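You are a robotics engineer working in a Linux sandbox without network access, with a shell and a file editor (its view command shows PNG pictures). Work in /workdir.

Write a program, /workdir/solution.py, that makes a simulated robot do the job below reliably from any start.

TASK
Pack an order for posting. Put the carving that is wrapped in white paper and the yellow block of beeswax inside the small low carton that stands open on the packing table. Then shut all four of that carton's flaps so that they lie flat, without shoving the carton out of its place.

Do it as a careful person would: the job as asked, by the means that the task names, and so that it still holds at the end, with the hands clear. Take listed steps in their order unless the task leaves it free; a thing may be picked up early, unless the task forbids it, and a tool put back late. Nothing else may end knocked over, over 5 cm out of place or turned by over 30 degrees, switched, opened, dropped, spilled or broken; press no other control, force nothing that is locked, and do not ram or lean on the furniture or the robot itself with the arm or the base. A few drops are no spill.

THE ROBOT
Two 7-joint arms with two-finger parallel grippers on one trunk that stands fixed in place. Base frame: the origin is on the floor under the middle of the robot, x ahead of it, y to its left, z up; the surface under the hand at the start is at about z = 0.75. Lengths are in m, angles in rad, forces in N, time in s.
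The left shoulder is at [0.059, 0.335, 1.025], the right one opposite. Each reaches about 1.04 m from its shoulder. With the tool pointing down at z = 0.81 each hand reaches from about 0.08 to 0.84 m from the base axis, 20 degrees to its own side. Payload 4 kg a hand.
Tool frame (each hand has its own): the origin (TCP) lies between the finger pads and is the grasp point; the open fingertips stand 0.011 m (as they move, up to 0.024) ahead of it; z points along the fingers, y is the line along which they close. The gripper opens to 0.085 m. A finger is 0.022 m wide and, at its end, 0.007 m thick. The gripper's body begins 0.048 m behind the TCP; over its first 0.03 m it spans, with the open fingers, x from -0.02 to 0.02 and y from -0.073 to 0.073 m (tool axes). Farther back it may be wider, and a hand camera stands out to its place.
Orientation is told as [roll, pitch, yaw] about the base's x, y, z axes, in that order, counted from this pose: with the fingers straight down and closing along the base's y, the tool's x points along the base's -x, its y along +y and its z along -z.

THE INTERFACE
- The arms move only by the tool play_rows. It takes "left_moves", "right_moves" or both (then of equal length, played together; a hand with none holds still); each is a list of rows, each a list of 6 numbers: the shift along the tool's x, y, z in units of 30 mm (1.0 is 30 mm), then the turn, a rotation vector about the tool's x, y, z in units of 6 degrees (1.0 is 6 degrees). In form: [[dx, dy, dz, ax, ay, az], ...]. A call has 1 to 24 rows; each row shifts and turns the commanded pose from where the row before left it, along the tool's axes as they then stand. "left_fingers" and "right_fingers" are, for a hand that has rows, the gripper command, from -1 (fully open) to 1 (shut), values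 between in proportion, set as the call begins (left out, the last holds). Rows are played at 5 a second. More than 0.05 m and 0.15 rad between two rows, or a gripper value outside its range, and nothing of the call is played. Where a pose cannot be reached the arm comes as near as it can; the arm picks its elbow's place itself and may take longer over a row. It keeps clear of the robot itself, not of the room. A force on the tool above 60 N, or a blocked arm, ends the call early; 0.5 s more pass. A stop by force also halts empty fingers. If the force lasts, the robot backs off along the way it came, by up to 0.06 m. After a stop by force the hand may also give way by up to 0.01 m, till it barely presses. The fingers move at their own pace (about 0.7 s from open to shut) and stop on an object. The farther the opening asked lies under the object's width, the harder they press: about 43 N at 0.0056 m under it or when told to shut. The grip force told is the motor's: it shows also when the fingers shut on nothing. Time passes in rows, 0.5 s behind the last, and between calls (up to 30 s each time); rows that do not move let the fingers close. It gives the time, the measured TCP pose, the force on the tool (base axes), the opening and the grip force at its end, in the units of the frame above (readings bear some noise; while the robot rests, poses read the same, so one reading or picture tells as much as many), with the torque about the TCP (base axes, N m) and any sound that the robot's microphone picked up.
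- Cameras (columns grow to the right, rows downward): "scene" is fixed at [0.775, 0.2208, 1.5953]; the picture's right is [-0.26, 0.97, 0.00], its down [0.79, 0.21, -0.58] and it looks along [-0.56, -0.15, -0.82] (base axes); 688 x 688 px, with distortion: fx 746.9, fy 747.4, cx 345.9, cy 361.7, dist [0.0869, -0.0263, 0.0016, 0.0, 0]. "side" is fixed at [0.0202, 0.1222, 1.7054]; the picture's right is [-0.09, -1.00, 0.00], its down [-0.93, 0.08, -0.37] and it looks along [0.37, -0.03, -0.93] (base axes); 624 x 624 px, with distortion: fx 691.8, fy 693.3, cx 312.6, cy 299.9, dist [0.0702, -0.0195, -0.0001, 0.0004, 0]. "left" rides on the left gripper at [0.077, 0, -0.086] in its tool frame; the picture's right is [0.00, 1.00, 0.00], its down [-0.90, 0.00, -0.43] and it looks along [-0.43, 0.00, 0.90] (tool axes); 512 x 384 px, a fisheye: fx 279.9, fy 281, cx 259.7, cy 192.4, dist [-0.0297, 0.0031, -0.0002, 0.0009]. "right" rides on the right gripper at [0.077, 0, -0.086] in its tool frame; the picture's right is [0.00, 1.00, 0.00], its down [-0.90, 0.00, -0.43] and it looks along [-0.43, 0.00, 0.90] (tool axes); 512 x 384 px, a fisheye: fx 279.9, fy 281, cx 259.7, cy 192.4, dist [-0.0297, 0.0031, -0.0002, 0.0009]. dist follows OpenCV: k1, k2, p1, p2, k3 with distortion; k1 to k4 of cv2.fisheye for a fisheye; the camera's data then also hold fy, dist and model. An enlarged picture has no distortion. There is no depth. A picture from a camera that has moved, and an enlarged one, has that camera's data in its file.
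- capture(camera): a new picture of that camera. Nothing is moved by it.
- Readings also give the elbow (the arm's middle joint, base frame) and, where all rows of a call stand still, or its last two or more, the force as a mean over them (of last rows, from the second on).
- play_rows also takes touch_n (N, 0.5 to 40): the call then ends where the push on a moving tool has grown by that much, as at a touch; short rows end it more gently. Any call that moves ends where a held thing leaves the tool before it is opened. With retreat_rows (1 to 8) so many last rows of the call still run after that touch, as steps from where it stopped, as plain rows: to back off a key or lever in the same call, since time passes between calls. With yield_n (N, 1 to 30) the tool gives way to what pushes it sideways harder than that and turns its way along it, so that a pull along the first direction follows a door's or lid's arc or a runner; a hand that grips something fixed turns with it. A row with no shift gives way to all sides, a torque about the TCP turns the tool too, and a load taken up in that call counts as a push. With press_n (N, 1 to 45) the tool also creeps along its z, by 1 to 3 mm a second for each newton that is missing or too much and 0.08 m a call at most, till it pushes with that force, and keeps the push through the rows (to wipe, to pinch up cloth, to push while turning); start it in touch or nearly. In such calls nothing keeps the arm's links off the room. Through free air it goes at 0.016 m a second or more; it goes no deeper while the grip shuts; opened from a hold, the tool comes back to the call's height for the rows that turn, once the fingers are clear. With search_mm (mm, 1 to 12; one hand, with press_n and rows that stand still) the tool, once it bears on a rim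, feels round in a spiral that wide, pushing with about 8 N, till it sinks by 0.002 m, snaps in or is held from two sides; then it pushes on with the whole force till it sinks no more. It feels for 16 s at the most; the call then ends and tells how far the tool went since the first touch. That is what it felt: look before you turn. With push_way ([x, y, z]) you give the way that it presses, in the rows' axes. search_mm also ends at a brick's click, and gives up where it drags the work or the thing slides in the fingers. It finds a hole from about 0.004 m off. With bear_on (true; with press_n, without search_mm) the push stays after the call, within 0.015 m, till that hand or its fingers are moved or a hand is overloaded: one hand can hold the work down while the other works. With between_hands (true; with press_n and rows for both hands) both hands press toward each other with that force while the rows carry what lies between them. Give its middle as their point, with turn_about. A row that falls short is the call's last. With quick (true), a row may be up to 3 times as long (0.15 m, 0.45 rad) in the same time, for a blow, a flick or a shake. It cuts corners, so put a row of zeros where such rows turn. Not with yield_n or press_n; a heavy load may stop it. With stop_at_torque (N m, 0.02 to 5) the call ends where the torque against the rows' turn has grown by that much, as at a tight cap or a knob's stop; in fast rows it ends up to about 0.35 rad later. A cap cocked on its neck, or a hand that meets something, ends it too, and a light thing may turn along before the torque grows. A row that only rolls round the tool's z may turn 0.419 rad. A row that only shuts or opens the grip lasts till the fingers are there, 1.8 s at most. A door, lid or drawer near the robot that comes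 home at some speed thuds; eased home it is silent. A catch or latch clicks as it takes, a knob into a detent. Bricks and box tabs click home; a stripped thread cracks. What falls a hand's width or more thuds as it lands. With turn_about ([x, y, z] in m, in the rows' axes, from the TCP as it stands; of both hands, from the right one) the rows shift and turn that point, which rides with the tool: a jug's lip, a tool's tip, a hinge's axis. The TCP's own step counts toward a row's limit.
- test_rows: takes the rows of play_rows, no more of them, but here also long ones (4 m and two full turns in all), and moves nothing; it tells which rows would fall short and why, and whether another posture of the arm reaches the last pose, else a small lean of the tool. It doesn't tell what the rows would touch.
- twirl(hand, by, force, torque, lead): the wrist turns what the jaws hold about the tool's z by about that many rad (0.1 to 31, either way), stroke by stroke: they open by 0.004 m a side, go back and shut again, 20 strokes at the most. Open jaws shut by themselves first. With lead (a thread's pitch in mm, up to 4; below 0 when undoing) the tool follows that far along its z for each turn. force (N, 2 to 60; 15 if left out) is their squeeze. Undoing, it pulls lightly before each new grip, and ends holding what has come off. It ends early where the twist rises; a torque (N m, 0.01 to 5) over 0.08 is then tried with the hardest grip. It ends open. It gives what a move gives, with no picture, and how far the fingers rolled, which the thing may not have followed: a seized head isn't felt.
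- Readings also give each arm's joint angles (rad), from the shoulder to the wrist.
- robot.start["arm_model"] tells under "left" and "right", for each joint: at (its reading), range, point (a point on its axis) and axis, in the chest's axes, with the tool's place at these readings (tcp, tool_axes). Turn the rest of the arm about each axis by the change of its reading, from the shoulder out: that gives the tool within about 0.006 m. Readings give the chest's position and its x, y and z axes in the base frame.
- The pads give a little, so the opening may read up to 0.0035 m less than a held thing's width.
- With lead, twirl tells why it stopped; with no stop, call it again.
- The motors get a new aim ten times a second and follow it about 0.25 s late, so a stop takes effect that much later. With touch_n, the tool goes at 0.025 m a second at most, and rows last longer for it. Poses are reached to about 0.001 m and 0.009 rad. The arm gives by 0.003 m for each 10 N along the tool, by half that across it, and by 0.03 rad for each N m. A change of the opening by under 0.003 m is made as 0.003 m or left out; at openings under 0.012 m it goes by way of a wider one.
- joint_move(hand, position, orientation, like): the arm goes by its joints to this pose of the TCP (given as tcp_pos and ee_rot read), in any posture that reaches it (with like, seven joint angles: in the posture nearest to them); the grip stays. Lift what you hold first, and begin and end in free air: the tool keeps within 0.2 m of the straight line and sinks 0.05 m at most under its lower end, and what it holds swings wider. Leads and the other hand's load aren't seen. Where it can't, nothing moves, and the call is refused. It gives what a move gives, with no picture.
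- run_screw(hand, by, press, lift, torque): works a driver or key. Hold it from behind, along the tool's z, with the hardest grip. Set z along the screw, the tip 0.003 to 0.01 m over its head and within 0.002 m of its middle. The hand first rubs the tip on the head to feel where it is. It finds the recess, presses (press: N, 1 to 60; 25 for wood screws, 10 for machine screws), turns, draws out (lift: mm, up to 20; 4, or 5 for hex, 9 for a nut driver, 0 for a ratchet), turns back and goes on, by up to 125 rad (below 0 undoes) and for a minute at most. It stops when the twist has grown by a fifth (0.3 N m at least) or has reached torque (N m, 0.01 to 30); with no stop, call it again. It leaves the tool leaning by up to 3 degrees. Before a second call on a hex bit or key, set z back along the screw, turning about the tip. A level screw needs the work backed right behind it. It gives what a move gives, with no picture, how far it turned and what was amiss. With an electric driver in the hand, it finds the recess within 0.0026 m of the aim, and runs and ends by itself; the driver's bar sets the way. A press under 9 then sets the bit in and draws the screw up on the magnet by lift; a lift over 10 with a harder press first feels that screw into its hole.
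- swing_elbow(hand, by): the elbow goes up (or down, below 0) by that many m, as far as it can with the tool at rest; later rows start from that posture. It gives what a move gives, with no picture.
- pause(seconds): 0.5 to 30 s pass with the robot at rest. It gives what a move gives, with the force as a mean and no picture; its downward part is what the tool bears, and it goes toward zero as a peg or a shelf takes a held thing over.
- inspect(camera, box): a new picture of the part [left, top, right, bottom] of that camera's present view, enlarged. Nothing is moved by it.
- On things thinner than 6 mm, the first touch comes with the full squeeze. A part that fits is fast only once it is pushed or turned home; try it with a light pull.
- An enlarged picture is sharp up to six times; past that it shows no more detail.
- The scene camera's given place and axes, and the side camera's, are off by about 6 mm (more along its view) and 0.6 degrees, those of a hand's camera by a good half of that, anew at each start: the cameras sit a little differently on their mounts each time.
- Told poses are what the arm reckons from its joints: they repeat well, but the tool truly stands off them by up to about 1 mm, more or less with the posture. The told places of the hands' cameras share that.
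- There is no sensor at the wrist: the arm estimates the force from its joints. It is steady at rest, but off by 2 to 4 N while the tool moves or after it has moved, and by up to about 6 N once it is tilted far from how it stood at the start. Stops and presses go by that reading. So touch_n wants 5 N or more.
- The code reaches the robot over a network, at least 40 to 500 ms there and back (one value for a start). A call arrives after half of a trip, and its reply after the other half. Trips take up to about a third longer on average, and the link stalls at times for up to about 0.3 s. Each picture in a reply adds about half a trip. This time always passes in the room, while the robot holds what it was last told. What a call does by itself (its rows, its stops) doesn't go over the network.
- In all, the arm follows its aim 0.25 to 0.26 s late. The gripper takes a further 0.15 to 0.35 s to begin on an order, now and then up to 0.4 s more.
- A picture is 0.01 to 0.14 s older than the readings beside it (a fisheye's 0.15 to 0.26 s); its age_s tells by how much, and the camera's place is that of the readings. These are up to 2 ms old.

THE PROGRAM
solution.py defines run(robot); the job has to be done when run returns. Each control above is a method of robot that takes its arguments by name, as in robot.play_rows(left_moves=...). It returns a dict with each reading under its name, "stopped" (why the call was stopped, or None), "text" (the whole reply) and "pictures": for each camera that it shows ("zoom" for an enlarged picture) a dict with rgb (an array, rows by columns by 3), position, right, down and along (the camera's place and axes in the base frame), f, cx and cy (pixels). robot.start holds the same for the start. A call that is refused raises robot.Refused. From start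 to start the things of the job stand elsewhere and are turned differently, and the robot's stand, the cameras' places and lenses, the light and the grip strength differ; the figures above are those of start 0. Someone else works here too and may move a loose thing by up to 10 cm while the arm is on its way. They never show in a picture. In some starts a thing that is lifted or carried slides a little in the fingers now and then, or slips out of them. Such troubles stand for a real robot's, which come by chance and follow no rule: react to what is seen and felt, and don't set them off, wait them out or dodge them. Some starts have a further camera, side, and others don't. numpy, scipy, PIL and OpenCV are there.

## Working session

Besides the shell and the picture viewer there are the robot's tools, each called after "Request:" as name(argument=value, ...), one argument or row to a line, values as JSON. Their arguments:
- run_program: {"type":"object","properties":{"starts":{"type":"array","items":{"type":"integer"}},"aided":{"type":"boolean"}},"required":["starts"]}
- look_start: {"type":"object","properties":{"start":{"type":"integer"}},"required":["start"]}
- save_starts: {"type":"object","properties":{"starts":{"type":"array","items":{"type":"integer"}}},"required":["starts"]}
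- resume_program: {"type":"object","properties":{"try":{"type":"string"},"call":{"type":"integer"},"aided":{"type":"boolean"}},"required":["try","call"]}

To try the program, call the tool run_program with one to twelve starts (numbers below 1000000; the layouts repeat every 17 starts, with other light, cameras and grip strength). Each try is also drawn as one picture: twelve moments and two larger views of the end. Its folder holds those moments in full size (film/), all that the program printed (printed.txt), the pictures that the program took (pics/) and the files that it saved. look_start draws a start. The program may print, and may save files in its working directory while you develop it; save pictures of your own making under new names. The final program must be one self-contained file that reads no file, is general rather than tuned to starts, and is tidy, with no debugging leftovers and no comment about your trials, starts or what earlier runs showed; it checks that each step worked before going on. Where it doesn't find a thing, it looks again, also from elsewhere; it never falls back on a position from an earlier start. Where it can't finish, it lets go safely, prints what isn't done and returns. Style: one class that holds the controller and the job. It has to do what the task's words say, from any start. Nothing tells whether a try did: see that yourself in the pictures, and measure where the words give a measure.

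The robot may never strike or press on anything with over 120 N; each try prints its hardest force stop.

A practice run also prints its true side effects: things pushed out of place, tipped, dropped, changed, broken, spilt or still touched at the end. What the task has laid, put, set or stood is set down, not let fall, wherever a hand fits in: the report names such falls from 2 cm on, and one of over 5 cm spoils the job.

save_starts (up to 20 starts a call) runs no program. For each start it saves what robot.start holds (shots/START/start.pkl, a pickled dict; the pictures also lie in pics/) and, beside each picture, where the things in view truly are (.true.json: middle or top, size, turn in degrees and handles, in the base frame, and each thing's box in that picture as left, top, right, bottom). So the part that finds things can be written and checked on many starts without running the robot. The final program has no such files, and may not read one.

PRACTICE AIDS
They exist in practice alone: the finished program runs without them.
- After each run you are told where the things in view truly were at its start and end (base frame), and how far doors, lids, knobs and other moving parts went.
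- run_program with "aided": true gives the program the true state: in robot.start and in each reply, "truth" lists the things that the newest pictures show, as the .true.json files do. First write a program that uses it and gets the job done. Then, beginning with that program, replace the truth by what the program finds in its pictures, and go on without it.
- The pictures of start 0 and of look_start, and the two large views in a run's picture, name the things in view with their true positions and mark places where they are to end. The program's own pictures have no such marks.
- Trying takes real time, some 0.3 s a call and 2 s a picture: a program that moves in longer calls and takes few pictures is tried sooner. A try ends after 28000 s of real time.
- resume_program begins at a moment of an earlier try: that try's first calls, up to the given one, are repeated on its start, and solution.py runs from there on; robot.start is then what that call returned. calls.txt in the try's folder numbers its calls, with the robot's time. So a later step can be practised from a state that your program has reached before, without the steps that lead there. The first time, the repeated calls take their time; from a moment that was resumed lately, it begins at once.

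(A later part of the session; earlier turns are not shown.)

View /workdir/dev/t.png

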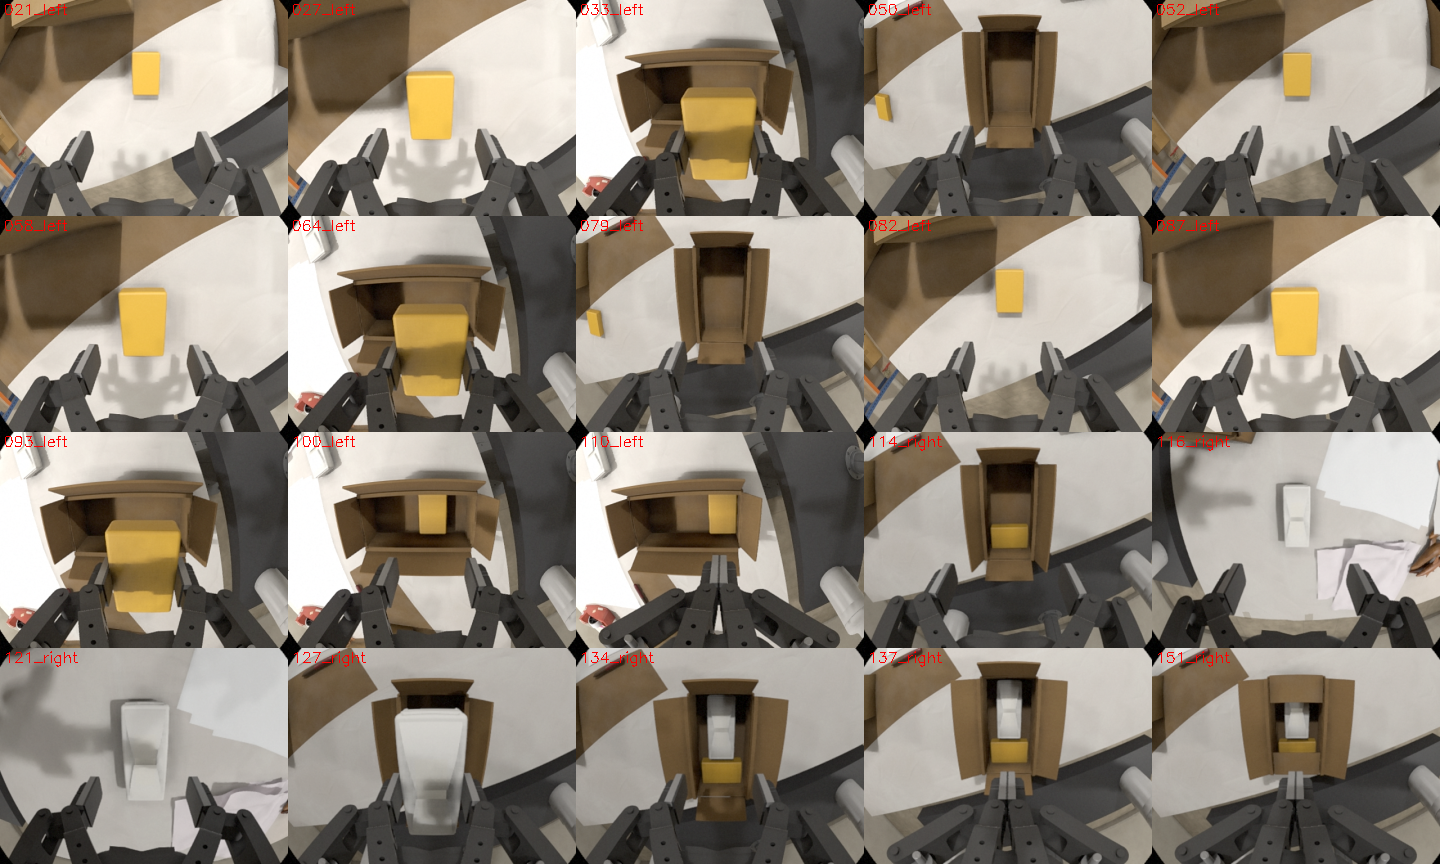

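```bash
cd /workdir && cmp solution.py dev/core.py && wc -l solution.py && ls runs | tail -8 && cat solution.py
```

```text
902 solution.py
027_start218
027_start219
028_start220
028_start221
028_start222
028_start223
028_start224
028_start225
"""Packs the beeswax and the wrapped carving into the low carton, then folds its four flaps shut.

The wax goes in crosswise and is slid to one end; the carving (the parcel) goes in lengthwise beside it.
Things are found by their outlines: a coarse search over the table, then a fit of box models to the edges.
"""
import cv2
import numpy as np

UP = np.array([0.0, 0.0, 1.0])
TABLE = 0.75

# A state is [x, y, z of the underside, yaw], followed by pitch and roll or, for the carton, by four flap angles.
SIZE = {'wax': np.array([0.0795, 0.05, 0.026]), 'parcel': np.array([0.1175, 0.0475, 0.031]),
        'carton': np.array([0.19, 0.10, 0.066])}
ROUNDING = {'wax': 0.003, 'parcel': 0.003, 'carton': 0.0}
CARD = 0.004
FLOOR = TABLE + 0.003
INNER_END = 0.092
FLAP_LENGTH = 0.048
FLAP_OPEN = np.radians(110)
# For each flap, the short ones first: the way it faces, its hinge's offset and height, and half its width.
FLAPS = [(0.0, 0.095, 0.068, 0.045), (np.pi, 0.095, 0.068, 0.045),
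         (-np.pi / 2, 0.05, 0.073, 0.09), (np.pi / 2, 0.05, 0.073, 0.09)]

# The rectangle that each thing shows from above: half length, half width, height, and a clear step of its cue.
TOP_VIEW = {'wax': (0.04, 0.025, 0.02, 0.5), 'parcel': (0.058, 0.0235, 0.029, 0.08),
            'carton': (0.111, 0.066, 0.115, 0.3)}
FAINT_STEP = {'wax': 0.08, 'parcel': 0.04, 'carton': 0.08}
CELL = 0.004
FAINT_FIT, GOOD_FIT, SURE_FIT = 0.45, 0.6, 0.8
# How far a camera's shift and turn may be off: all of them, or only its place along its view.
WHOLE_MOUNT = np.array([0.003, 0.003, 0.005, 0.005, 0.005, 0.005])
DEPTH_ONLY = np.array([0, 0, 0.003, 0, 0, 0])

SIDE = {'left': 1, 'right': -1}
ROW_SHIFT, ROW_TURN = 0.03, np.radians(6)
HANGING = np.diag([-1.0, 1.0, -1.0])
ELBOW_UP = [-0.55, 0.25, 0.0, 1.45, 0.0, 1.45, 0.0]
WRIST = 0.31
FULL_OPENING = 0.085
SHUT_TIP = 0.024
CARRY = 0.945
# How far the fingertips reach down a thing's sides, and the lowest TCP at which the knuckles clear the carton.
GRIP_DEPTH = {'wax': 0.021, 'parcel': 0.017}
LOWEST = {'wax': 0.783, 'parcel': 0.803}


# ---- geometry

def wrap(angle, period=2 * np.pi):
    return (angle + period / 2) % period - period / 2


def unit(angle):
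    return np.array([np.cos(angle), np.sin(angle), 0.0])


def flat(point):
    return np.array([point[0], point[1], 0.0])


def turn(vector):
    return cv2.Rodrigues(np.array(vector, float))[0]


def tool_axes(yaw, lean):
    return turn(lean) @ turn(yaw * UP) @ HANGING


def from_shoulder(hand, point):
    return point[:3] - np.array([0.06, 0.33 * SIDE[hand], 1.025])


def bearing(hand, point):
    return np.arctan2(*from_shoulder(hand, point)[1::-1])


def least_lean(hand, point, back=0.0):
    """The smallest tilt that lets the wrist reach, with the TCP `back` behind the point on the tool's axis."""
    wrist = from_shoulder(hand, point + (WRIST + back) * UP)
    distance = np.hypot(*wrist[:2])
    # Nearer in, the elbow would fold up fully, or the upper arm would swing back past the upright.
    nearest = np.sqrt(max(0.255 ** 2 - wrist[2] ** 2, 0.335 ** 2 - (wrist[2] - 0.42) ** 2))
    excess = distance - np.clip(distance, nearest, np.sqrt(0.715 ** 2 - wrist[2] ** 2))
    return np.cross(flat(wrist) / distance, UP) * np.arcsin(np.clip(excess / (WRIST + back), -0.6, 0.6))


def thing_boxes(kind, state):
    """A thing as a list of boxes: (middle, axes as columns, half sizes)."""
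    half = SIZE[kind] / 2
    if kind != 'carton':
        rolled = turn([state[5], 0, 0])
        axes = turn(state[3] * UP) @ turn([0, state[4], 0]) @ rolled
        return [(state[:3] + abs(rolled[2]) @ half * UP, axes, half - ROUNDING[kind])]
    boxes = [(state[:3], turn(state[3] * UP), np.r_[half[:2] - CARD, CARD / 2])]
    for number, (facing, offset, height, width) in enumerate(FLAPS):
        wall = turn((state[3] + facing) * UP)
        flap = wall @ turn([0, state[4 + number] - np.pi, 0])
        hinge = state[:3] + offset * wall[:, 0] + height * UP
        wall_half = np.array([CARD / 2, width + 0.001 if number > 1 else half[1], (height - CARD / 2) / 2])
        flap_half = np.array([FLAP_LENGTH / 2 + CARD / 4, width, CARD / 2])
        boxes += [(state[:3] + wall @ [offset - CARD / 2, 0, wall_half[2]], wall, wall_half),
                  (hinge + flap[:, 0] * (FLAP_LENGTH - flap_half[0]), flap, flap_half)]
    return boxes


def on_edge(state):
    return state[5] > 1


def extent(kind, state, way):
    """How long the wax or the parcel is in a direction."""
    return abs(way @ thing_boxes(kind, state)[0][1]) @ SIZE[kind]


def gripper_boxes(tcp, axes, opening):
    """The hand as boxes: its body and, on each side, the fingertip and the knuckle."""
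    tip = np.interp(opening, [0, 0.05, 0.07, FULL_OPENING], [SHUT_TIP, 0.021, 0.016, 0.011])
    spans = [((-0.035, 0.035), (-0.04, 0.04), (-0.14, -0.048))]
    for side in (-1, 1):
        spans += [((-0.013, 0.013), side * (opening / 2 + np.array([-0.002, 0.012])), (tip - 0.04, tip + 0.002)),
                  ((-0.021, 0.021), side * (opening / 2 + np.array([-0.004, 0.036])), (-0.1, tip - 0.035))]
    return [(tcp + axes @ np.mean(span, axis=1), axes, np.ptp(span, axis=1) / 2) for span in spans]


def box_points(boxes, numbers, places):
    middles, axes, _ = map(np.array, zip(*boxes))
    return middles[numbers] + np.einsum('nij,nj->ni', axes[numbers], places)


def clearance(tcp, yaw, boxes):
    """The gap that fingers, knuckles and camera keep from the boxes while the open hand comes down to tcp."""
    lattice = np.stack(np.meshgrid(*[np.linspace(-1, 1, 13)] * 3), -1).reshape(-1, 3)
    points = np.concatenate([middle + lattice * half @ axes.T for middle, axes, half in boxes])
    x, y, z = ((points - tcp) @ tool_axes(yaw, np.zeros(3))).T
    parts = [(0.0, 0.012, 0.048, 0.02), (0.0, 0.021, 0.073, -0.02), (0.025, 0.075, 0.03, -0.06)]
    return min(np.max([abs(x - middle) - thick, abs(y) - wide, z - low], axis=0).min()
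               for middle, thick, wide, low in parts)


def hidden(eye, points, boxes, depth=1.0):
    """Which sight lines from the eye meet a box before they have gone `depth` times as far as their points."""
    hit = np.zeros(points.shape[:-1], bool)
    for middle, axes, half in boxes:
        origin, way = (eye - middle) @ axes, (points - eye) @ axes + 1e-12
        a, b = (-half - origin) / way, (half - origin) / way
        hit |= np.maximum(np.minimum(a, b).max(-1), 0) < np.minimum(np.maximum(a, b).min(-1), depth)
    return hit


# ---- vision

def make_view(picture, mount, blockers):
    """A picture balanced on the white table. For each thing it marks the pixels of that thing's colour and
    holds a cue that is higher on the thing than around it."""
    rgb = cv2.GaussianBlur(picture['rgb'].astype(np.float32), (0, 0), 0.8)
    pixels = rgb[::4, ::4].reshape(-1, 3)
    pale = pixels.min(1)
    rgb /= np.maximum(np.median(pixels[pale >= np.percentile(pale, 80)], axis=0), 1)
    red, green, blue = cv2.split(rgb)
    brown = (red - blue) / (red + blue + 0.08)
    yellow = (green - blue) / (green + blue + 0.08) + (red + green) / 2 - blue
    colours = {'wax': yellow > 0.5, 'parcel': (brown < 0.11) & (blue > 0.12), 'carton': brown > 0.15}
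    colours = {kind: cv2.dilate(mask.astype(np.float32), np.ones((3, 3))) for kind, mask in colours.items()}
    cues = {'wax': yellow, 'parcel': np.log(blue + 0.1), 'carton': np.clip(brown, 0, 0.5)}
    axes = np.array([picture['right'], picture['down'], picture['along']]).T
    return dict(picture, rgb=rgb, colours=colours, cues=cues, axes=axes, eye=np.array(picture['position']),
                mount=mount, blockers=blockers)


def project(view, points):
    """The pixels of points. The view's mount is its camera's small shift and turn from the told pose."""
    local = ((points - view['eye']) @ view['axes'] - view['mount'][:3]) @ turn(view['mount'][3:])
    xy = local[..., :2] / np.maximum(local[..., 2:], 1e-3)
    r = np.maximum(np.linalg.norm(xy, axis=-1, keepdims=True), 1e-9)
    k = view.get('dist', np.zeros(5))
    if view.get('model') == 'fisheye':
        ray = np.arctan(r)
        xy = xy / r * ray * np.polyval([k[3], k[2], k[1], k[0], 1], ray ** 2)
    else:
        r2, skew = np.minimum(r, 1) ** 2, np.array([k[3], k[2]])
        xy = xy * (np.polyval([k[4], k[1], k[0], 1], r2) + 2 * np.clip(xy, -1, 1) @ skew[:, None]) + r2 * skew
    return xy * [view['f'], view.get('fy', view['f'])] + [view['cx'], view['cy']]


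def sample(image, pixels):
    return cv2.remap(image, pixels.astype(np.float32), None, cv2.INTER_LINEAR, borderMode=cv2.BORDER_REPLICATE)


def in_sight(view, points, pixels):
    inside = np.all((pixels > 4) & (pixels < np.array(view['rgb'].shape[1::-1]) - 5), axis=-1)
    return inside & ~hidden(view['eye'], points, view['blockers'])


def outline(view, kind, boxes):
    """Points on the rims that the boxes show in a view: for each its box, its place in that box, the way out."""
    found = []
    for number, (middle, axes, half) in enumerate(boxes):
        eye = (view['eye'] - middle) @ axes
        for along in np.flatnonzero(half > CARD):
            across = [(along + 1) % 3, (along + 2) % 3]
            for signs in ((1, 1), (1, -1), (-1, 1), (-1, -1)):
                if np.sum(signs * eye[across] > half[across]) == 1:
                    places = np.zeros((int(half[along] / 0.002), 3))
                    places[:, along] = np.linspace(0.002 - half[along], half[along] - 0.002, len(places))
                    places[:, across] = signs * half[across]
                    out = np.cross(places[0] - eye, np.eye(3)[along])
                    out *= np.sign(out @ places[0]) / np.linalg.norm(out)
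                    found.append((np.full(len(places), number), places + ROUNDING[kind] * out,
                                  np.tile(axes @ out, (len(places), 1))))
    return map(np.concatenate, zip(*found))


def find_edges(view, kind, state, span):
    """Looks for the picture's edge up to `span` pixels to either side of each visible point of the outline."""
    boxes = thing_boxes(kind, state)
    numbers, places, outs = outline(view, kind, boxes)
    points = box_points(boxes, numbers, places)
    beyond = points + outs * np.linalg.norm(points - view['eye'], axis=1, keepdims=True) / view['f'] * [[[0.3]], [[3]]]
    pixels = project(view, points)
    keep = in_sight(view, points, pixels) & ~hidden(view['eye'], beyond, boxes, np.inf).any(0)
    if not keep.any():
        return None
    pixels, normals = pixels[keep], (project(view, beyond[1]) - pixels)[keep]
    normals /= np.linalg.norm(normals, axis=1, keepdims=True)
    offsets = np.arange(-span - 2, span + 2.1, 0.5)
    lines = pixels[:, None] + offsets[:, None] * normals[:, None]
    colour, cue = sample(view['rgb'], lines), sample(view['cues'][kind], lines)
    drop = (cue[:, :-8] - cue[:, 8:]) / FAINT_STEP[kind] * sample(view['colours'][kind], lines)[:, :-8]
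    sharp = np.linalg.norm(colour[:, 3:-5] - colour[:, 5:-3], axis=2) * np.clip(drop, 0, 1)
    offsets = offsets[4:-4]
    best = np.argmax(sharp * np.exp(-0.5 * (offsets / span) ** 2), axis=1)
    weights = sharp ** 2 * (abs(offsets - offsets[best, None]) < 1.6) + 1e-12
    gaps = weights @ offsets / weights.sum(1)
    return dict(view=view, numbers=numbers[keep], places=places[keep], normals=normals, gaps=gaps,
                targets=pixels + gaps[:, None] * normals, trust=np.clip(drop[np.arange(len(best)), best] - 0.5, 0, 1))


def match(view, kind, state, play=0.002):
    """The share of the thing's visible outline that lies on an edge of the picture, within that play."""
    slack = max(2, play * view['f'] / np.linalg.norm(state[:3] - view['eye']))
    edges = find_edges(view, kind, state, np.ceil(slack) + 2)
    return float(edges['trust'] @ (abs(edges['gaps']) < slack) / max(len(edges['gaps']), 35)) if edges else 0.0


def fit(views, kind, state, spread, mount_spread=DEPTH_ONLY, spans=(14, 9, 5, 3)):
    """Moves the state, and the views' common mount, till the outline lies on the edges; gives (share, state, mount).

    The spreads tell how far each number may be off; one with no spread stays as it is."""
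    guess, scale = np.r_[state, views[0]['mount']], np.r_[spread, mount_spread]
    free = np.diag(scale)[:, scale > 0]
    change = np.zeros(free.shape[1])

    def misses(values, found):
        boxes, mount = thing_boxes(kind, values[:-6]), values[-6:]
        pixels = [project(dict(e['view'], mount=mount), box_points(boxes, e['numbers'], e['places'])) for e in found]
        return np.concatenate([np.sum((p - e['targets']) * e['normals'], axis=1) for p, e in zip(pixels, found)])

    for span in spans:
        now = guess + free @ change
        found = list(filter(None, [find_edges(dict(view, mount=now[-6:]), kind, now[:-6], span) for view in views]))
        if not found:
            break
        trust, miss = np.concatenate([e['trust'] for e in found]), misses(now, found)
        slopes = np.array([misses(now + 0.01 * way, found) - miss for way in free.T]).T / 0.01
        step = np.zeros(len(change))
        for width in (span, span / 2, span / 4, span / 4):
            weighted = slopes.T * 0.3 * trust / (1 + ((miss + slopes @ step) / width) ** 2) ** 2
            step = -np.linalg.solve(weighted @ slopes + np.eye(len(change)), weighted @ miss + change)
        change += step
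    state, mount = np.split(guess + free @ change, [len(state)])
    return min(match(dict(view, mount=mount), kind, state) for view in views), state, mount


def best(*results):
    return max(results, key=lambda result: result[0])


def refit(view, kind, state):
    """The share of the outline that fits, and the state, of a thing that lies about there."""
    return fit([view], kind, state, np.r_[0.02, 0.02, 0, 0.2, 0.15 * (state[4:] > 1)])[:2]


def read_flaps(view, state, least=50):
    """The carton's state with each flap at the angle that fits best, if that is clearly better than the old one."""
    def score(trial):
        return match(view, 'carton', trial, 0.008) + match(view, 'carton', trial, 0.004) / 2

    for number in range(4, 8):
        trials = [np.r_[state[:number], angle, state[number + 1:]] for angle in np.radians([0, *range(least, 181, 5)])]
        _, state = best((score(state) + 0.06, state), *[(score(trial), trial) for trial in trials])
    return state


def ground_slopes(views, kind, grid):
    """How the thing's cue falls and rises over the grid, as the views agree on it; each step counts up to 1."""
    height, contrast = TOP_VIEW[kind][2:]
    points, total, count = grid + height * UP, 0, 0
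    for view in views:
        pixels = project(view, points)
        seen = in_sight(view, points, pixels)[..., None]
        slope = np.stack(np.gradient(cv2.GaussianBlur(sample(view['cues'][kind], pixels), (0, 0), 1)), -1)
        steep = np.linalg.norm(slope, axis=-1, keepdims=True) + 1e-9
< truncated lines 314-607 >
...n, press_n=8)
                self.move([self.aim[self.hand][0] + way], lean=lean, step=0.005, press_n=8)
                self.where[kind] = np.r_[start + way + TABLE * UP, state[3], 0, 0]
                break
            self.move([start + CARRY * UP], lean=lean)
        self.blocked.clear()
        self.rise()

    def pick(self, kind):
        """Grips a thing that has just been found and lifts it; tells whether it is held."""
        grasp = self.choose_grasp(kind)
        if grasp is None or on_edge(self.where[kind]):
            self.drag(kind, self.free_spot(kind, self.where[kind][:2], (0.05, 0.05)))
            return False
        (shift, yaw), old, width = grasp, self.where[kind], SIZE[kind][1]
        place = flat(old) - shift * unit(yaw)
        self.grip(width + 0.024)
        if not self.move([place + CARRY * UP], yaw):
            return False
        if self.move([place + 0.84 * UP], touch_n=10):
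            if self.recognise(kind, self.look(kind)) < GOOD_FIT:
                return False
            state = self.where[kind]
            if np.linalg.norm(state[:2] - old[:2]) > 0.012 or abs(wrap(state[3] - yaw, np.pi)) > 0.15:
                return False
            yaw += wrap(state[3] - yaw, np.pi)
            place = flat(state) - shift * unit(yaw)
            if self.move([place + 0.83 * UP, place + self.grip_height(kind) * UP], yaw, touch_n=10):
                self.grip(0)
                if abs(self.opening() - width) > 0.008:
                    self.grip(width + 0.024)
                    return False
                self.held = kind, shift, self.grip_height(kind) - state[2]
                self.blocked.clear()
                self.rise()
                return self.holding()
        self.blocked.append((place + self.grip_height(kind) * UP, yaw))
        return False

    def holding(self):
        """Whether the hand still holds its thing. One that has slipped out will be sought under the hand."""
        if self.held:
            kind, state = self.in_hand()
            if 'left the tool' in str(self.reading['stopped']) or self.opening() < SIZE[kind][1] - 0.008:
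                print(f'The {kind} slipped out of the fingers and fell.')
                self.where[kind] = np.r_[state[:2], TABLE, state[3:]]
                self.held = None
                self.grip(min(self.opening() + 0.01, SIZE[kind][1] + 0.007))
                self.rise()
        return bool(self.held)

    def set_down(self, ground, lowest):
        """Lowers the held thing onto the ground under it and lets go, unless it is stopped well above it."""
        kind, _, drop = self.held
        place, height = flat(self.aim[self.hand][0]), max(ground + drop + 0.001, lowest)
        for _ in range(2):
            self.move([place + height * UP], touch_n=10)
            if not self.holding():
                return
            if self.pose(self.hand)[0][2] < max(ground + drop + 0.015, lowest + 0.003):
                self.where[kind] = np.r_[self.in_hand()[1][:2], ground, self.aim[self.hand][1], 0, 0]
                self.held = None
                self.grip(self.opening() + 0.007)
                break
            self.move([place + (self.pose(self.hand)[0][2] + 0.008) * UP])
        self.rise()

    def set_aside(self, place):
        self.rise()
        self.move([flat(place) + CARRY * UP], self.easy_yaw(place, place[3]))
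        if self.holding():
            self.set_down(TABLE, TABLE)

    def free_spot(self, kind, middle=(0.44, 0.0), reach=(0.04, 0.2)):
        """The barest place and yaw in a region of the white table, in easy reach and away from the other things."""
        grid, light, count = table_grid(middle, np.add(reach, 25 * CELL)), 0, 1e-6
        for view in self.overview:
            pixels = project(view, grid)
            seen = in_sight(view, grid, pixels)
            light, count = light + np.minimum(sample(view['rgb'], pixels)[..., 2], 0.8) * seen, count + seen
        cost = 2 * abs(grid[..., 0] - 0.44) - cv2.GaussianBlur(light / count, (0, 0), 12)
        for other in set(self.where) - {kind}:
            distance = np.linalg.norm(grid - self.where[other][:3], axis=-1)
            cost += 10 * np.maximum(SIZE[other][0] / 2 + 0.13 - distance, 0)
        cost[np.linalg.norm((grid[..., :2] - middle) / reach, axis=-1) > 1] = np.inf
        return np.r_[grid[np.unravel_index(np.argmin(cost), cost.shape)], 0]

    def wax_in_carton(self):
        """The way toward the wax's end of the carton, and along it the wax's middle and its inner face."""
        carton, wax = self.where['carton'], self.where['wax']
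        middle = (wax[:3] - carton[:3]) @ unit(carton[3])
        along = np.copysign(1, middle) * unit(carton[3])
        return along, abs(middle), abs(middle) - extent('wax', wax, along) / 2

    def berth(self, kind):
        """Where a thing is to be set down in the carton: the place, its yaw and the height of the ground there."""
        carton = self.where['carton']
        if kind == 'wax':
            along = unit(carton[3]) * np.copysign(1, -from_shoulder(self.hand, carton) @ unit(carton[3]))
            return flat(carton) + 0.027 * along, carton[3] + np.pi / 2, FLOOR
        along, middle, face = self.wax_in_carton()
        if INNER_END + face > SIZE['parcel'][0] + 0.005:
            return flat(carton) + (face - INNER_END) / 2 * along, carton[3], FLOOR
        return flat(carton) + min(middle, 0.026) * along, carton[3], FLOOR + SIZE['wax'][2]

    def put_in(self, kind):
        """Carries the held thing over the carton, checks on both from there, and lowers it in."""
        for _ in range(3):
            place, yaw, _ = self.berth(kind)
            yaw = self.easy_yaw(place, yaw)
            arrived = self.move([place - self.held[1] * unit(yaw) + CARRY * UP], yaw)
            if not self.holding() or not arrived:
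                return
            view = self.look('carton')
            share, carton = refit(view, 'carton', self.where['carton'])
            if share > GOOD_FIT and np.linalg.norm(carton[:2] - self.where['carton'][:2]) < 0.008:
                self.where['carton'][:4] = (self.where['carton'][:4] + carton[:4]) / 2
                self.measure_grip(dict(view, blockers=view['blockers'][:-1]))
                break
            self.locate('carton')
            if not self.holding():
                return
        if min(self.where['carton'][4:]) < np.radians(95):
            return
        place, wanted, ground = self.berth(kind)
        self.move([place - self.held[1] * unit(yaw) + 0.915 * UP], yaw + wrap(wanted - yaw, np.pi))
        if self.holding():
            self.set_down(ground, LOWEST[kind])

    def measure_grip(self, view):
        """Sees whether the held thing has slid in the fingers."""
        kind, state = self.in_hand()
        share, state, _ = fit([view], kind, state, [0.006, 0.006, 0.006, 0.02, 0.05, 0], np.zeros(6), (24, 14, 9, 5, 3))
        if share > GOOD_FIT:
            position, yaw, _ = self.pose(self.hand)
            sag = abs(state[4]) * SIZE[kind][0] / 2
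            self.held = kind, (state[:3] - position) @ unit(yaw), position[2] - state[2] + sag

    def best_hand(self, kind):
        """The hand that reaches the thing and, if it can be, the carton too."""
        state, carton = self.where[kind], self.where['carton']
        return min(SIDE, key=lambda hand: (not self.reaches(hand, state, 0.12), not self.reaches(hand, carton, 0.03),
                                           np.linalg.norm(from_shoulder(hand, state))))

    def pack(self, kind):
        """Gets a thing into the carton. Where no hand reaches both, one lays it down for the other."""
        for _ in range(14):
            if self.in_carton(kind):
                self.locate(kind)
                if self.in_carton(kind):
                    return
            hand = self.best_hand(kind)
            self.use(hand)
            direct = self.reaches(hand, self.where['carton'], 0.03)
            if direct:
                self.measure_carton()
                self.spread_flaps()
            self.locate(kind)
            if self.in_carton(kind):
                return
            if not self.reaches(hand, self.where[kind], 0.2) or not self.pick(kind):
                continue
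            if direct:
                self.put_in(kind)
            if self.holding():
                self.set_aside(self.where[kind] if direct else self.free_spot(kind))
            if self.held:
                break
        raise RuntimeError(f'the {kind} could not be got into the carton')

    def make_room(self):
        """Slides the wax to its end of the carton. If it lies askew, it is left flat for the parcel to lie on."""
        for _ in range(3):
            along, _, face = self.wax_in_carton()
            wax, carton = self.where['wax'], self.where['carton']
            crosswise = abs(wrap(wax[3] - carton[3], np.pi)) > 1.1
            if face > 0.033 or not crosswise and not on_edge(wax):
                return
            if crosswise:
                self.push_wax(along, face)
            else:
                self.drag('wax', carton)
            self.locate('wax')

    def push_wax(self, along, face):
        """Puts the shut fingers down before the wax's inner face and pushes it nearly to the carton's end."""
        carton = self.where['carton']
        start, low = flat(carton) + (face - 0.017) * along, (FLOOR + 0.016 + SHUT_TIP) * UP
        self.grip(0)
        self.move([start + CARRY * UP], self.easy_yaw(start, carton[3] + np.pi / 2))
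        self.move([start + 0.86 * UP])
        if self.move([start + low], touch_n=10):
            self.move([flat(carton) + 0.029 * along + low], step=0.005)
            self.move([flat(carton) + 0.02 * along + low])
            self.where['wax'][:2] += (0.038 - face) * along[:2]
        self.rise()

    # ---- flaps

    def by_flap(self, number, out, up):
        """The TCP at which the near side of the shut fingers' tip is so far outside of a flap's hinge and above it."""
        carton, (facing, offset, height, _) = self.where['carton'], FLAPS[number]
        finger = 0.011 if number < 2 else 0.007
        return carton[:3] + (offset + out + finger) * unit(carton[3] + facing) + (height + up + SHUT_TIP) * UP

    def spread_flaps(self):
        """Pushes back any flap that leans over the opening."""
        carton = self.where['carton']
        for number in np.flatnonzero(carton[4:] < np.radians(95)):
            self.grip(0)
            self.move([self.by_flap(number, -0.06, 0.09)], self.easy_yaw(carton, carton[3]))
            if self.move([self.by_flap(number, -0.06, 0.015)], touch_n=10):
                self.move([self.by_flap(number, -0.025, 0.025), self.by_flap(number, -0.01, 0.03)], step=0.008)
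            self.rise()
            carton[4 + number] = FLAP_OPEN

    def fold(self, number):
        """Swings a flap over with the shut fingers and presses it down; tells whether it was felt to lie flat."""
        carton = self.where['carton']
        start = np.clip(np.degrees(carton[4 + number]) + 20, 130 if number < 2 else 160, 180)
        rising, falling = np.radians(np.arange(start, 89, -10)), np.radians(np.arange(80, 9, -10))
        arc = [(0.002 - 0.049 * np.cos(a), 0.049 * np.sin(a) - 0.014) for a in rising]
        arc += [(0.002 * np.sin(a) - 0.036 * np.cos(a), 0.036 * np.sin(a) + 0.002 * np.cos(a)) for a in falling]
        out, up = arc[0][0] + 0.008, arc[0][1] - 0.004
        self.rise()
        self.move([self.by_flap(number, out, 0.09)], self.easy_yaw(carton, carton[3]))
        self.move([self.by_flap(number, out, up)], touch_n=10)
        if self.pose(self.hand)[0][2] > self.by_flap(number, out, up + 0.008)[2]:
            return False
        self.move([self.by_flap(number, *point) for point in arc], step=0.012, touch_n=15)
        self.move([self.by_flap(number, -0.036, -0.004)], step=0.004, touch_n=8)
        height = self.pose(self.hand)[0][2] - self.by_flap(number, -0.036, 0)[2]
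        carton[4 + number] = 0
        return -0.002 < height < 0.006

    def flaps_seen_up(self, angle):
        """Looks down at the carton with the hand turned by this angle; gives the flaps that seem not to lie flat."""
        carton = self.where['carton']
        self.hover(carton, self.easy_yaw(carton, carton[3] + angle), 1.0)
        view = self.look('carton')
        share, state, _ = fit([view], 'carton', read_flaps(view, carton, 95), [0.01, 0.01, 0, 0.1] + [0.3] * 4)
        if share > GOOD_FIT:
            self.where['carton'] = state
        return np.flatnonzero(self.where['carton'][4:] > 0.45)

    def shut_pair(self, pair):
        """Folds two flaps till both are felt to lie flat; tells whether they also look so."""
        up = pair
        for angle in (0, np.pi / 2, np.pi / 4):
            not_felt = [number for number in up if not self.fold(number)]
            if not_felt:
                self.locate('carton')
            seen_up = self.flaps_seen_up(angle)
            up = [number for number in pair if number in not_felt or number in seen_up]
            if not up:
                break
        if not_felt:
            raise RuntimeError('a flap cannot be pressed flat')
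        return not up

    def shut_flaps(self):
        """Folds the short flaps, then the long ones, which hold the short ones down."""
        if not self.reaches(self.hand, self.where['carton'], 0):
            self.use(self.nearest_hand(self.where['carton']))
        self.grip(0)
        self.measure_carton()
        self.shut_pair((0, 1))
        if not self.shut_pair((2, 3)):
            raise RuntimeError('a flap does not stay flat')

    # ---- the job

    def do_job(self):
        self.overview = [self.view_of(camera, picture) for camera, picture in self.robot.start['pictures'].items()]
        for hand in SIDE:
            self.hand = hand
            self.park(by_joints=True)
        self.overview += [self.capture(hand) for hand in SIDE]
        self.where['carton'] = search(self.overview, 'carton')[0][1]
        for view in self.overview:
            view['blockers'] += thing_boxes('carton', self.where['carton'])
        self.where.update({kind: search(self.overview, kind)[0][1] for kind in ('wax', 'parcel')})
        self.hand = self.nearest_hand(self.where['carton'])
        self.measure_carton()
        self.pack('wax')
        self.make_room()
        self.to_do.pop(0)
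        self.pack('parcel')
        self.to_do.pop(0)
        self.shut_flaps()
        self.to_do.pop(0)

    def run(self):
        try:
            self.do_job()
        except (RuntimeError, self.robot.Refused) as trouble:
            print(f'Stopped: {trouble}. Not done: {"; ".join(self.to_do)}.')
            if self.holding():
                self.set_aside(self.where[self.held[0]])
        else:
            print('The beeswax and the carving are in the carton, and its four flaps are shut.')
        self.park()


def run(robot):
    Packer(robot).run()
```

```bash
cd /workdir && sed -n 314,610p solution.py
```

```text
def search(views, kind, middle=(0.49, 0.0), reach=(0.35, 0.72)):
    """The places in a region that look most like the thing, as (share of the outline that fits, state), best first."""
    grid, yaws = table_grid(middle, reach), np.radians(np.arange(0, 180, 10))
    slope = ground_slopes(views, kind, grid)
    steep = np.linalg.norm(slope, axis=-1) + 1e-9
    cells = np.ceil(np.hypot(*TOP_VIEW[kind][:2]) / CELL) + 1
    x, y = np.mgrid[-cells:cells + 1, -cells:cells + 1] * CELL
    scores = np.zeros((len(yaws),) + steep.shape)
    for score, yaw in zip(scores, yaws):
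        for side in range(4):
            (c, s, _), (depth, span) = unit(yaw + side * np.pi / 2), np.roll(TOP_VIEW[kind][:2], side)
            line = np.maximum(1 - abs(c * x + s * y - depth) / CELL, 0) * (abs(c * y - s * x) < 0.9 * span)
            facing = (np.maximum(slope @ [-c, -s] / steep, 0) ** 8 * steep).astype(np.float32)
            score += np.sqrt(abs(cv2.filter2D(facing, -1, line / line.sum(), borderType=cv2.BORDER_CONSTANT)))
    found = []
    for _ in range(6):
        k, i, j = np.unravel_index(np.argmax(scores), scores.shape)
        score = (scores[k, i, j] / 4) ** 2
        scores[:, np.linalg.norm(grid - grid[i, j], axis=-1) < 0.03] = 0
        state = np.r_[grid[i, j], yaws[k], [FLAP_OPEN] * 4 if kind == 'carton' else [0, 0]]
        fits = sorted((refit(view, kind, state) for view in views), key=lambda result: -result[0])
        found.append((score * np.mean([share for share, _ in fits[:3]]), *fits[0]))
    return [result[1:] for result in sorted(found, key=lambda result: -result[0])]


class Packer:
    """The controller and the job."""

    def __init__(self, robot):
        self.robot = robot
        self.reading = robot.start
        self.aim = {hand: self.pose(hand) for hand in SIDE}
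        self.mounts = {}
        self.where = {}
        self.hand = 'left'
        self.overview = []
        self.held = None
        self.blocked = []
        self.to_do = ['put the beeswax into the carton', 'put the carving into the carton', 'shut the flaps']

    # ---- moving

    def pose(self, hand):
        """The measured TCP as (position, yaw, lean)."""
        roll, pitch, yaw = self.reading[hand + '_ee_rot']
        frame = turn(yaw * UP) @ turn([0, pitch, 0]) @ turn([roll, 0, 0])
        lean = np.cross(UP, frame[:, 2]) / np.sinc(np.arccos(min(frame[2, 2], 1)) / np.pi)
        ahead = turn(-lean) @ frame[:, 0]
        return np.array(self.reading[hand + '_tcp_pos']), np.arctan2(ahead[1], ahead[0]), lean

    def opening(self):
        return self.reading[self.hand + '_width']

    def twist(self, point, yaw):
        """The angle that the last joint would have at this pose."""
        position, old_yaw, _ = self.pose(self.hand)
        turned = yaw - old_yaw - bearing(self.hand, point) + bearing(self.hand, position)
        return wrap(self.reading[self.hand + '_joint angles'][6] - SIDE[self.hand] * turned)

    def easy_yaw(self, point, yaw):
        """Of a yaw and its opposite, the one that keeps the last joint farther from its limits."""
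        return min((yaw, yaw + np.pi), key=lambda option: abs(self.twist(point, option)))

    def move(self, points, yaw=None, lean=None, step=0.04, **options):
        """Takes the working hand through the points in straight lines; tells whether it got to the last."""
        hand, rows = self.hand, []
        here, here_yaw, here_lean = self.aim[hand]
        turning = 0 if yaw is None else wrap(yaw - here_yaw)
        if abs(turning) > 0.3:
            turning = (bearing(hand, points[0]) - bearing(hand, here)
                       - SIDE[hand] * (self.twist(points[0], yaw) - self.reading[hand + '_joint angles'][6]))
            turning += wrap(yaw - here_yaw - turning)
        for point in points:
            tilting = (least_lean(hand, point) if lean is None else lean) - here_lean
            count = int(max(np.linalg.norm(point - here) / step, (abs(turning) + np.linalg.norm(tilting)) / 0.14)) + 1
            axes = [tool_axes(here_yaw + t * turning, here_lean + t * tilting) for t in np.linspace(0, 1, count + 1)]
            for before, after in zip(axes, axes[1:]):
                shift, spin = (point - here) @ before / count, cv2.Rodrigues(before.T @ after)[0].ravel()
                rows.append(np.r_[shift / ROW_SHIFT, spin / ROW_TURN].tolist())
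            here, here_yaw, here_lean, turning = point, here_yaw + turning, here_lean + tilting, 0
        rows.append([0.0] * 6)
        for first in range(0, len(rows), 24):
            self.reading = self.robot.play_rows(**{hand + '_moves': rows[first:first + 24]}, **options)
            if self.reading['stopped']:
                break
        position, yaw, lean = self.pose(hand)
        errors = position - here, wrap(yaw - here_yaw), lean - here_lean
        arrived = (not self.reading['stopped'] and np.linalg.norm(errors[0]) < 0.004
                   and np.linalg.norm(np.r_[errors[1:]]) < 0.03)
        # Rows add to the commanded pose, which is not told: follow it, drawn toward what is measured.
        pull = 0.4 if arrived and 'press_n' not in options else 1
        self.aim[hand] = tuple(aim + pull * error for aim, error in zip((here, here_yaw, here_lean), errors))
        return arrived

    def grip(self, opening):
        command = 1 - 2 * min(opening, FULL_OPENING) / FULL_OPENING
        self.reading = self.robot.play_rows(**{self.hand + '_moves': [[0.0] * 6], self.hand + '_fingers': command})

    def rise(self):
        position = self.aim[self.hand][0]
        return position[2] > CARRY - 0.005 or self.move([flat(position) + CARRY * UP])

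    def hover(self, point, yaw, height, **options):
        """Points the tool at a place on the table from this height, leaning in where the arm is too short."""
        target = flat(point) + 0.8 * UP
        lean = least_lean(self.hand, target, height - 0.8)
        self.rise()
        return self.move([target + turn(lean) @ UP * (height - 0.8)], yaw, lean, **options)

    def park(self, by_joints=False):
        """Takes the working hand out to its own side; by joints, it also gets its elbow up."""
        side = SIDE[self.hand]
        place, yaw = [0.42, 0.55 * side, 1.1], wrap(np.pi + 0.55 * side)
        self.rise()
        if by_joints:
            try:
                self.reading = self.robot.joint_move(hand=self.hand, position=place, orientation=[0.0, 0.0, yaw],
                                                     like=ELBOW_UP)
                self.aim[self.hand] = self.pose(self.hand)
                return
            except self.robot.Refused:
                pass
        self.move([np.array(place)], yaw)

    def use(self, hand):
        if self.hand != hand:
            self.park()
        self.hand = hand

    def reaches(self, hand, state, lean):
        return np.linalg.norm(least_lean(hand, flat(state) + 0.86 * UP)) <= lean

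    def nearest_hand(self, state):
        return min(SIDE, key=lambda hand: np.linalg.norm(from_shoulder(hand, state)))

    # ---- looking

    def view_of(self, camera, picture):
        blockers = []
        if camera in SIDE:
            position, yaw, lean = self.pose(camera)
            blockers = gripper_boxes(position, tool_axes(yaw, lean), self.reading[camera + '_width'])
        return make_view(picture, self.mounts.get(camera, np.zeros(6)), blockers)

    def capture(self, camera):
        reply = self.robot.capture(camera=camera)
        return self.view_of(camera, reply['pictures'][camera])

    def look(self, kind, camera=None):
        """A new view, from the working hand or from another camera, which knows what may hide this thing."""
        view = self.capture(camera or self.hand)
        if kind != 'carton':
            view['blockers'] += thing_boxes('carton', self.where['carton'])
        elif self.held:
            view['blockers'] += [(middle, axes, half + 0.008) for middle, axes, half in thing_boxes(*self.in_hand())]
        return view

    def recognise(self, kind, view):
        """Seeks the thing in a close view, where it was and near there; tells how well it fits its old place."""
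        old = self.where[kind]
        share, state = refit(view, kind, old if kind == 'carton' else np.r_[old[:5], 0])
        if share < SURE_FIT and kind == 'carton':
            share, state = best((share, state), refit(view, kind, read_flaps(view, old)))
        if share < SURE_FIT:
            share, state = best((share, state), search([view], kind, old[:2], (0.22, 0.22))[0])
        if share < SURE_FIT and kind != 'carton':
            rolled = refit(view, kind, np.r_[state[:5], np.pi / 2])
            share, state = rolled if rolled[0] > SURE_FIT else (share, state)
        if share > FAINT_FIT:
            self.where[kind] = state
        return share if np.linalg.norm(state[:2] - old[:2]) < 0.03 else 0.0

    def sure(self, kind, share):
        """Whether a fit leaves no doubt. On the table, other things can look much like the parcel."""
        return share > (GOOD_FIT if self.in_carton(kind) else SURE_FIT)

    def inspect(self, kind, **options):
        """Looks at a thing from right above it, if need be also from its side; gives the best (share, state)."""
        seen = []
        for angle in (0, 0, np.pi / 2):
            state = self.where[kind]
            self.hover(state, self.easy_yaw(state, state[3] + angle), 1.0 if kind == 'carton' else 0.96, **options)
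            seen.append((self.recognise(kind, self.look(kind)), self.where[kind]))
            if self.sure(kind, seen[-1][0]):
                break
        share, self.where[kind] = best(*seen)
        return share, self.where[kind]

    def survey(self, kind, ahead, aside):
        """Searches new views of the whole table, from each free hand and from the fixed cameras, for a thing."""
        views = []
        for hand in [self.hand] if self.held else SIDE:
            self.use(hand)
            self.rise()
            self.move([np.array([ahead, aside * SIDE[hand], 1.1])], np.pi)
            views.append(self.look(kind))
        self.park()
        views += [self.look(kind, camera) for camera in self.robot.start['pictures'] if camera not in SIDE]
        return [state for _, state in search(views, kind)]

    def locate(self, kind):
        """Finds a thing from close by. If it is not surely there, searches the table from several places."""
        hand, seen = self.hand, [self.inspect(kind)]
        if self.sure(kind, seen[0][0]):
            return
        for ahead, aside in ((0.5, 0.25), (0.4, 0.1), (0.55, 0.4)):
            places = [state for state in self.survey(kind, ahead, aside)
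                      if all(np.linalg.norm(state[:2] - old[:2]) > 0.04 for _, old in seen[1:])]
            for self.where[kind] in places[:2]:
                self.use(hand if self.held else self.nearest_hand(self.where[kind]))
                seen.append(self.inspect(kind, touch_n=15))
                if self.sure(kind, seen[-1][0]):
                    self.use(hand)
                    return
        self.use(hand)
        share, self.where[kind] = best(*seen)
        if share < GOOD_FIT:
            raise RuntimeError(f'the {kind} was not found')

    def measure_carton(self):
        """Finds the carton. A hand's first two views of it, from opposite sides, also tell how its camera sits."""
        if self.hand in self.mounts:
            return self.locate('carton')
        state, views = self.where['carton'], []
        for side in (-1, 1):
            self.hover(state, bearing(self.hand, state) + side * np.pi / 2, 1.0)
            views.append(self.look('carton'))
        self.recognise('carton', views[-1])
        place, flaps = np.split(self.where['carton'], [4])
        untouched = abs(flaps - FLAP_OPEN) < 0.35
        share, state, mount = fit(views, 'carton', np.r_[place, np.where(untouched, FLAP_OPEN, flaps)],
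                                  np.r_[0.02, 0.02, 0, 0.2, np.where(untouched, 0.03, 0.15)], WHOLE_MOUNT)
        if share > GOOD_FIT:
            self.where['carton'], self.mounts[self.hand] = state, mount
        else:
            self.locate('carton')

    def in_carton(self, kind):
        carton = self.where['carton']
        offset = (self.where[kind][:3] - carton[:3]) @ turn(carton[3] * UP)
        return bool(np.all(abs(offset[:2]) < SIZE['carton'][:2] / 2 - CARD))

    def in_hand(self):
        """The held thing's kind, and its state by the way it was gripped."""
        kind, shift, drop = self.held
        position, yaw, _ = self.pose(self.hand)
        return kind, np.r_[position + shift * unit(yaw) - drop * UP, yaw, 0, 0]

    # ---- picking and placing

    def choose_grasp(self, kind):
        """The best way to grip a thing across its width, as (shift along it, yaw); None if the hand has no room."""
        state, options = self.where[kind], []
        others = [box for other in self.where if other != kind for box in thing_boxes(other, self.where[other])]
        for yaw in (state[3], state[3] + np.pi):
            for shift in np.array([0, -0.1, 0.1, -0.2, 0.2]) * SIZE[kind][0]:
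                tcp = flat(state) - shift * unit(yaw) + self.grip_height(kind) * UP
                gap, twist = clearance(tcp, yaw, others), abs(self.twist(tcp, yaw))
                tried = any(np.linalg.norm(tcp - place) < 0.03 and abs(wrap(yaw - old)) < 1
                            for place, old in self.blocked)
                if gap > 0.002 and twist < 2.9 and not tried:
                    options.append((60 * abs(shift) + 0.1 * twist - 150 * min(gap, 0.015), shift, yaw))
        return min(options)[1:] if options else None

    def grip_height(self, kind):
        return self.where[kind][2] + SIZE[kind][2] - GRIP_DEPTH[kind] + 0.021

    def drag(self, kind, toward):
        """Slides a thing toward a place with the shut fingers on its top. If it stands on edge, it is laid over."""
        state, way = self.where[kind], flat(toward) - flat(self.where[kind])
        ahead = state[3] + np.copysign(np.pi / 2, way @ unit(state[3] + np.pi / 2))
        way = 0.025 * unit(ahead) if on_edge(state) else 0.05 * unit(np.arctan2(way[1], way[0]))
        top = TABLE + extent(kind, state, UP) + SHUT_TIP
        self.grip(0)
        # Beside something tall, the hand leans toward its camera and tries that on one side after the other.
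        for side in ahead + np.pi * np.array([0, 1, 0.5, -0.5]):
            if abs(self.twist(state, side + np.pi)) > 2.9:
                continue
            start = flat(state) + ((SIZE[kind][2] / 2 + 0.004) * unit(ahead) if on_edge(state) else 0.012 * unit(side))
            lean = 0.2 * np.cross(UP, unit(side)) if self.blocked else least_lean(self.hand, start + top * UP)
            self.move([start + CARRY * UP], side + np.pi, lean)
            self.move([start + (top - 0.002) * UP], lean=lean, touch_n=8)
            if self.pose(self.hand)[0][2] < top + 0.008:
                self.move([self.aim[self.hand][0]], lean=lean, press_n=8)
                self.move([self.aim[self.hand][0] + way], lean=lean, step=0.005, press_n=8)
                self.where[kind] = np.r_[start + way + TABLE * UP, state[3], 0, 0]
                break
            self.move([start + CARRY * UP], lean=lean)
        self.blocked.clear()
        self.rise()

    def pick(self, kind):
        """Grips a thing that has just been found and lifts it; tells whether it is held."""
        grasp = self.choose_grasp(kind)
        if grasp is None or on_edge(self.where[kind]):
            self.drag(kind, self.free_spot(kind, self.where[kind][:2], (0.05, 0.05)))
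            return False
```

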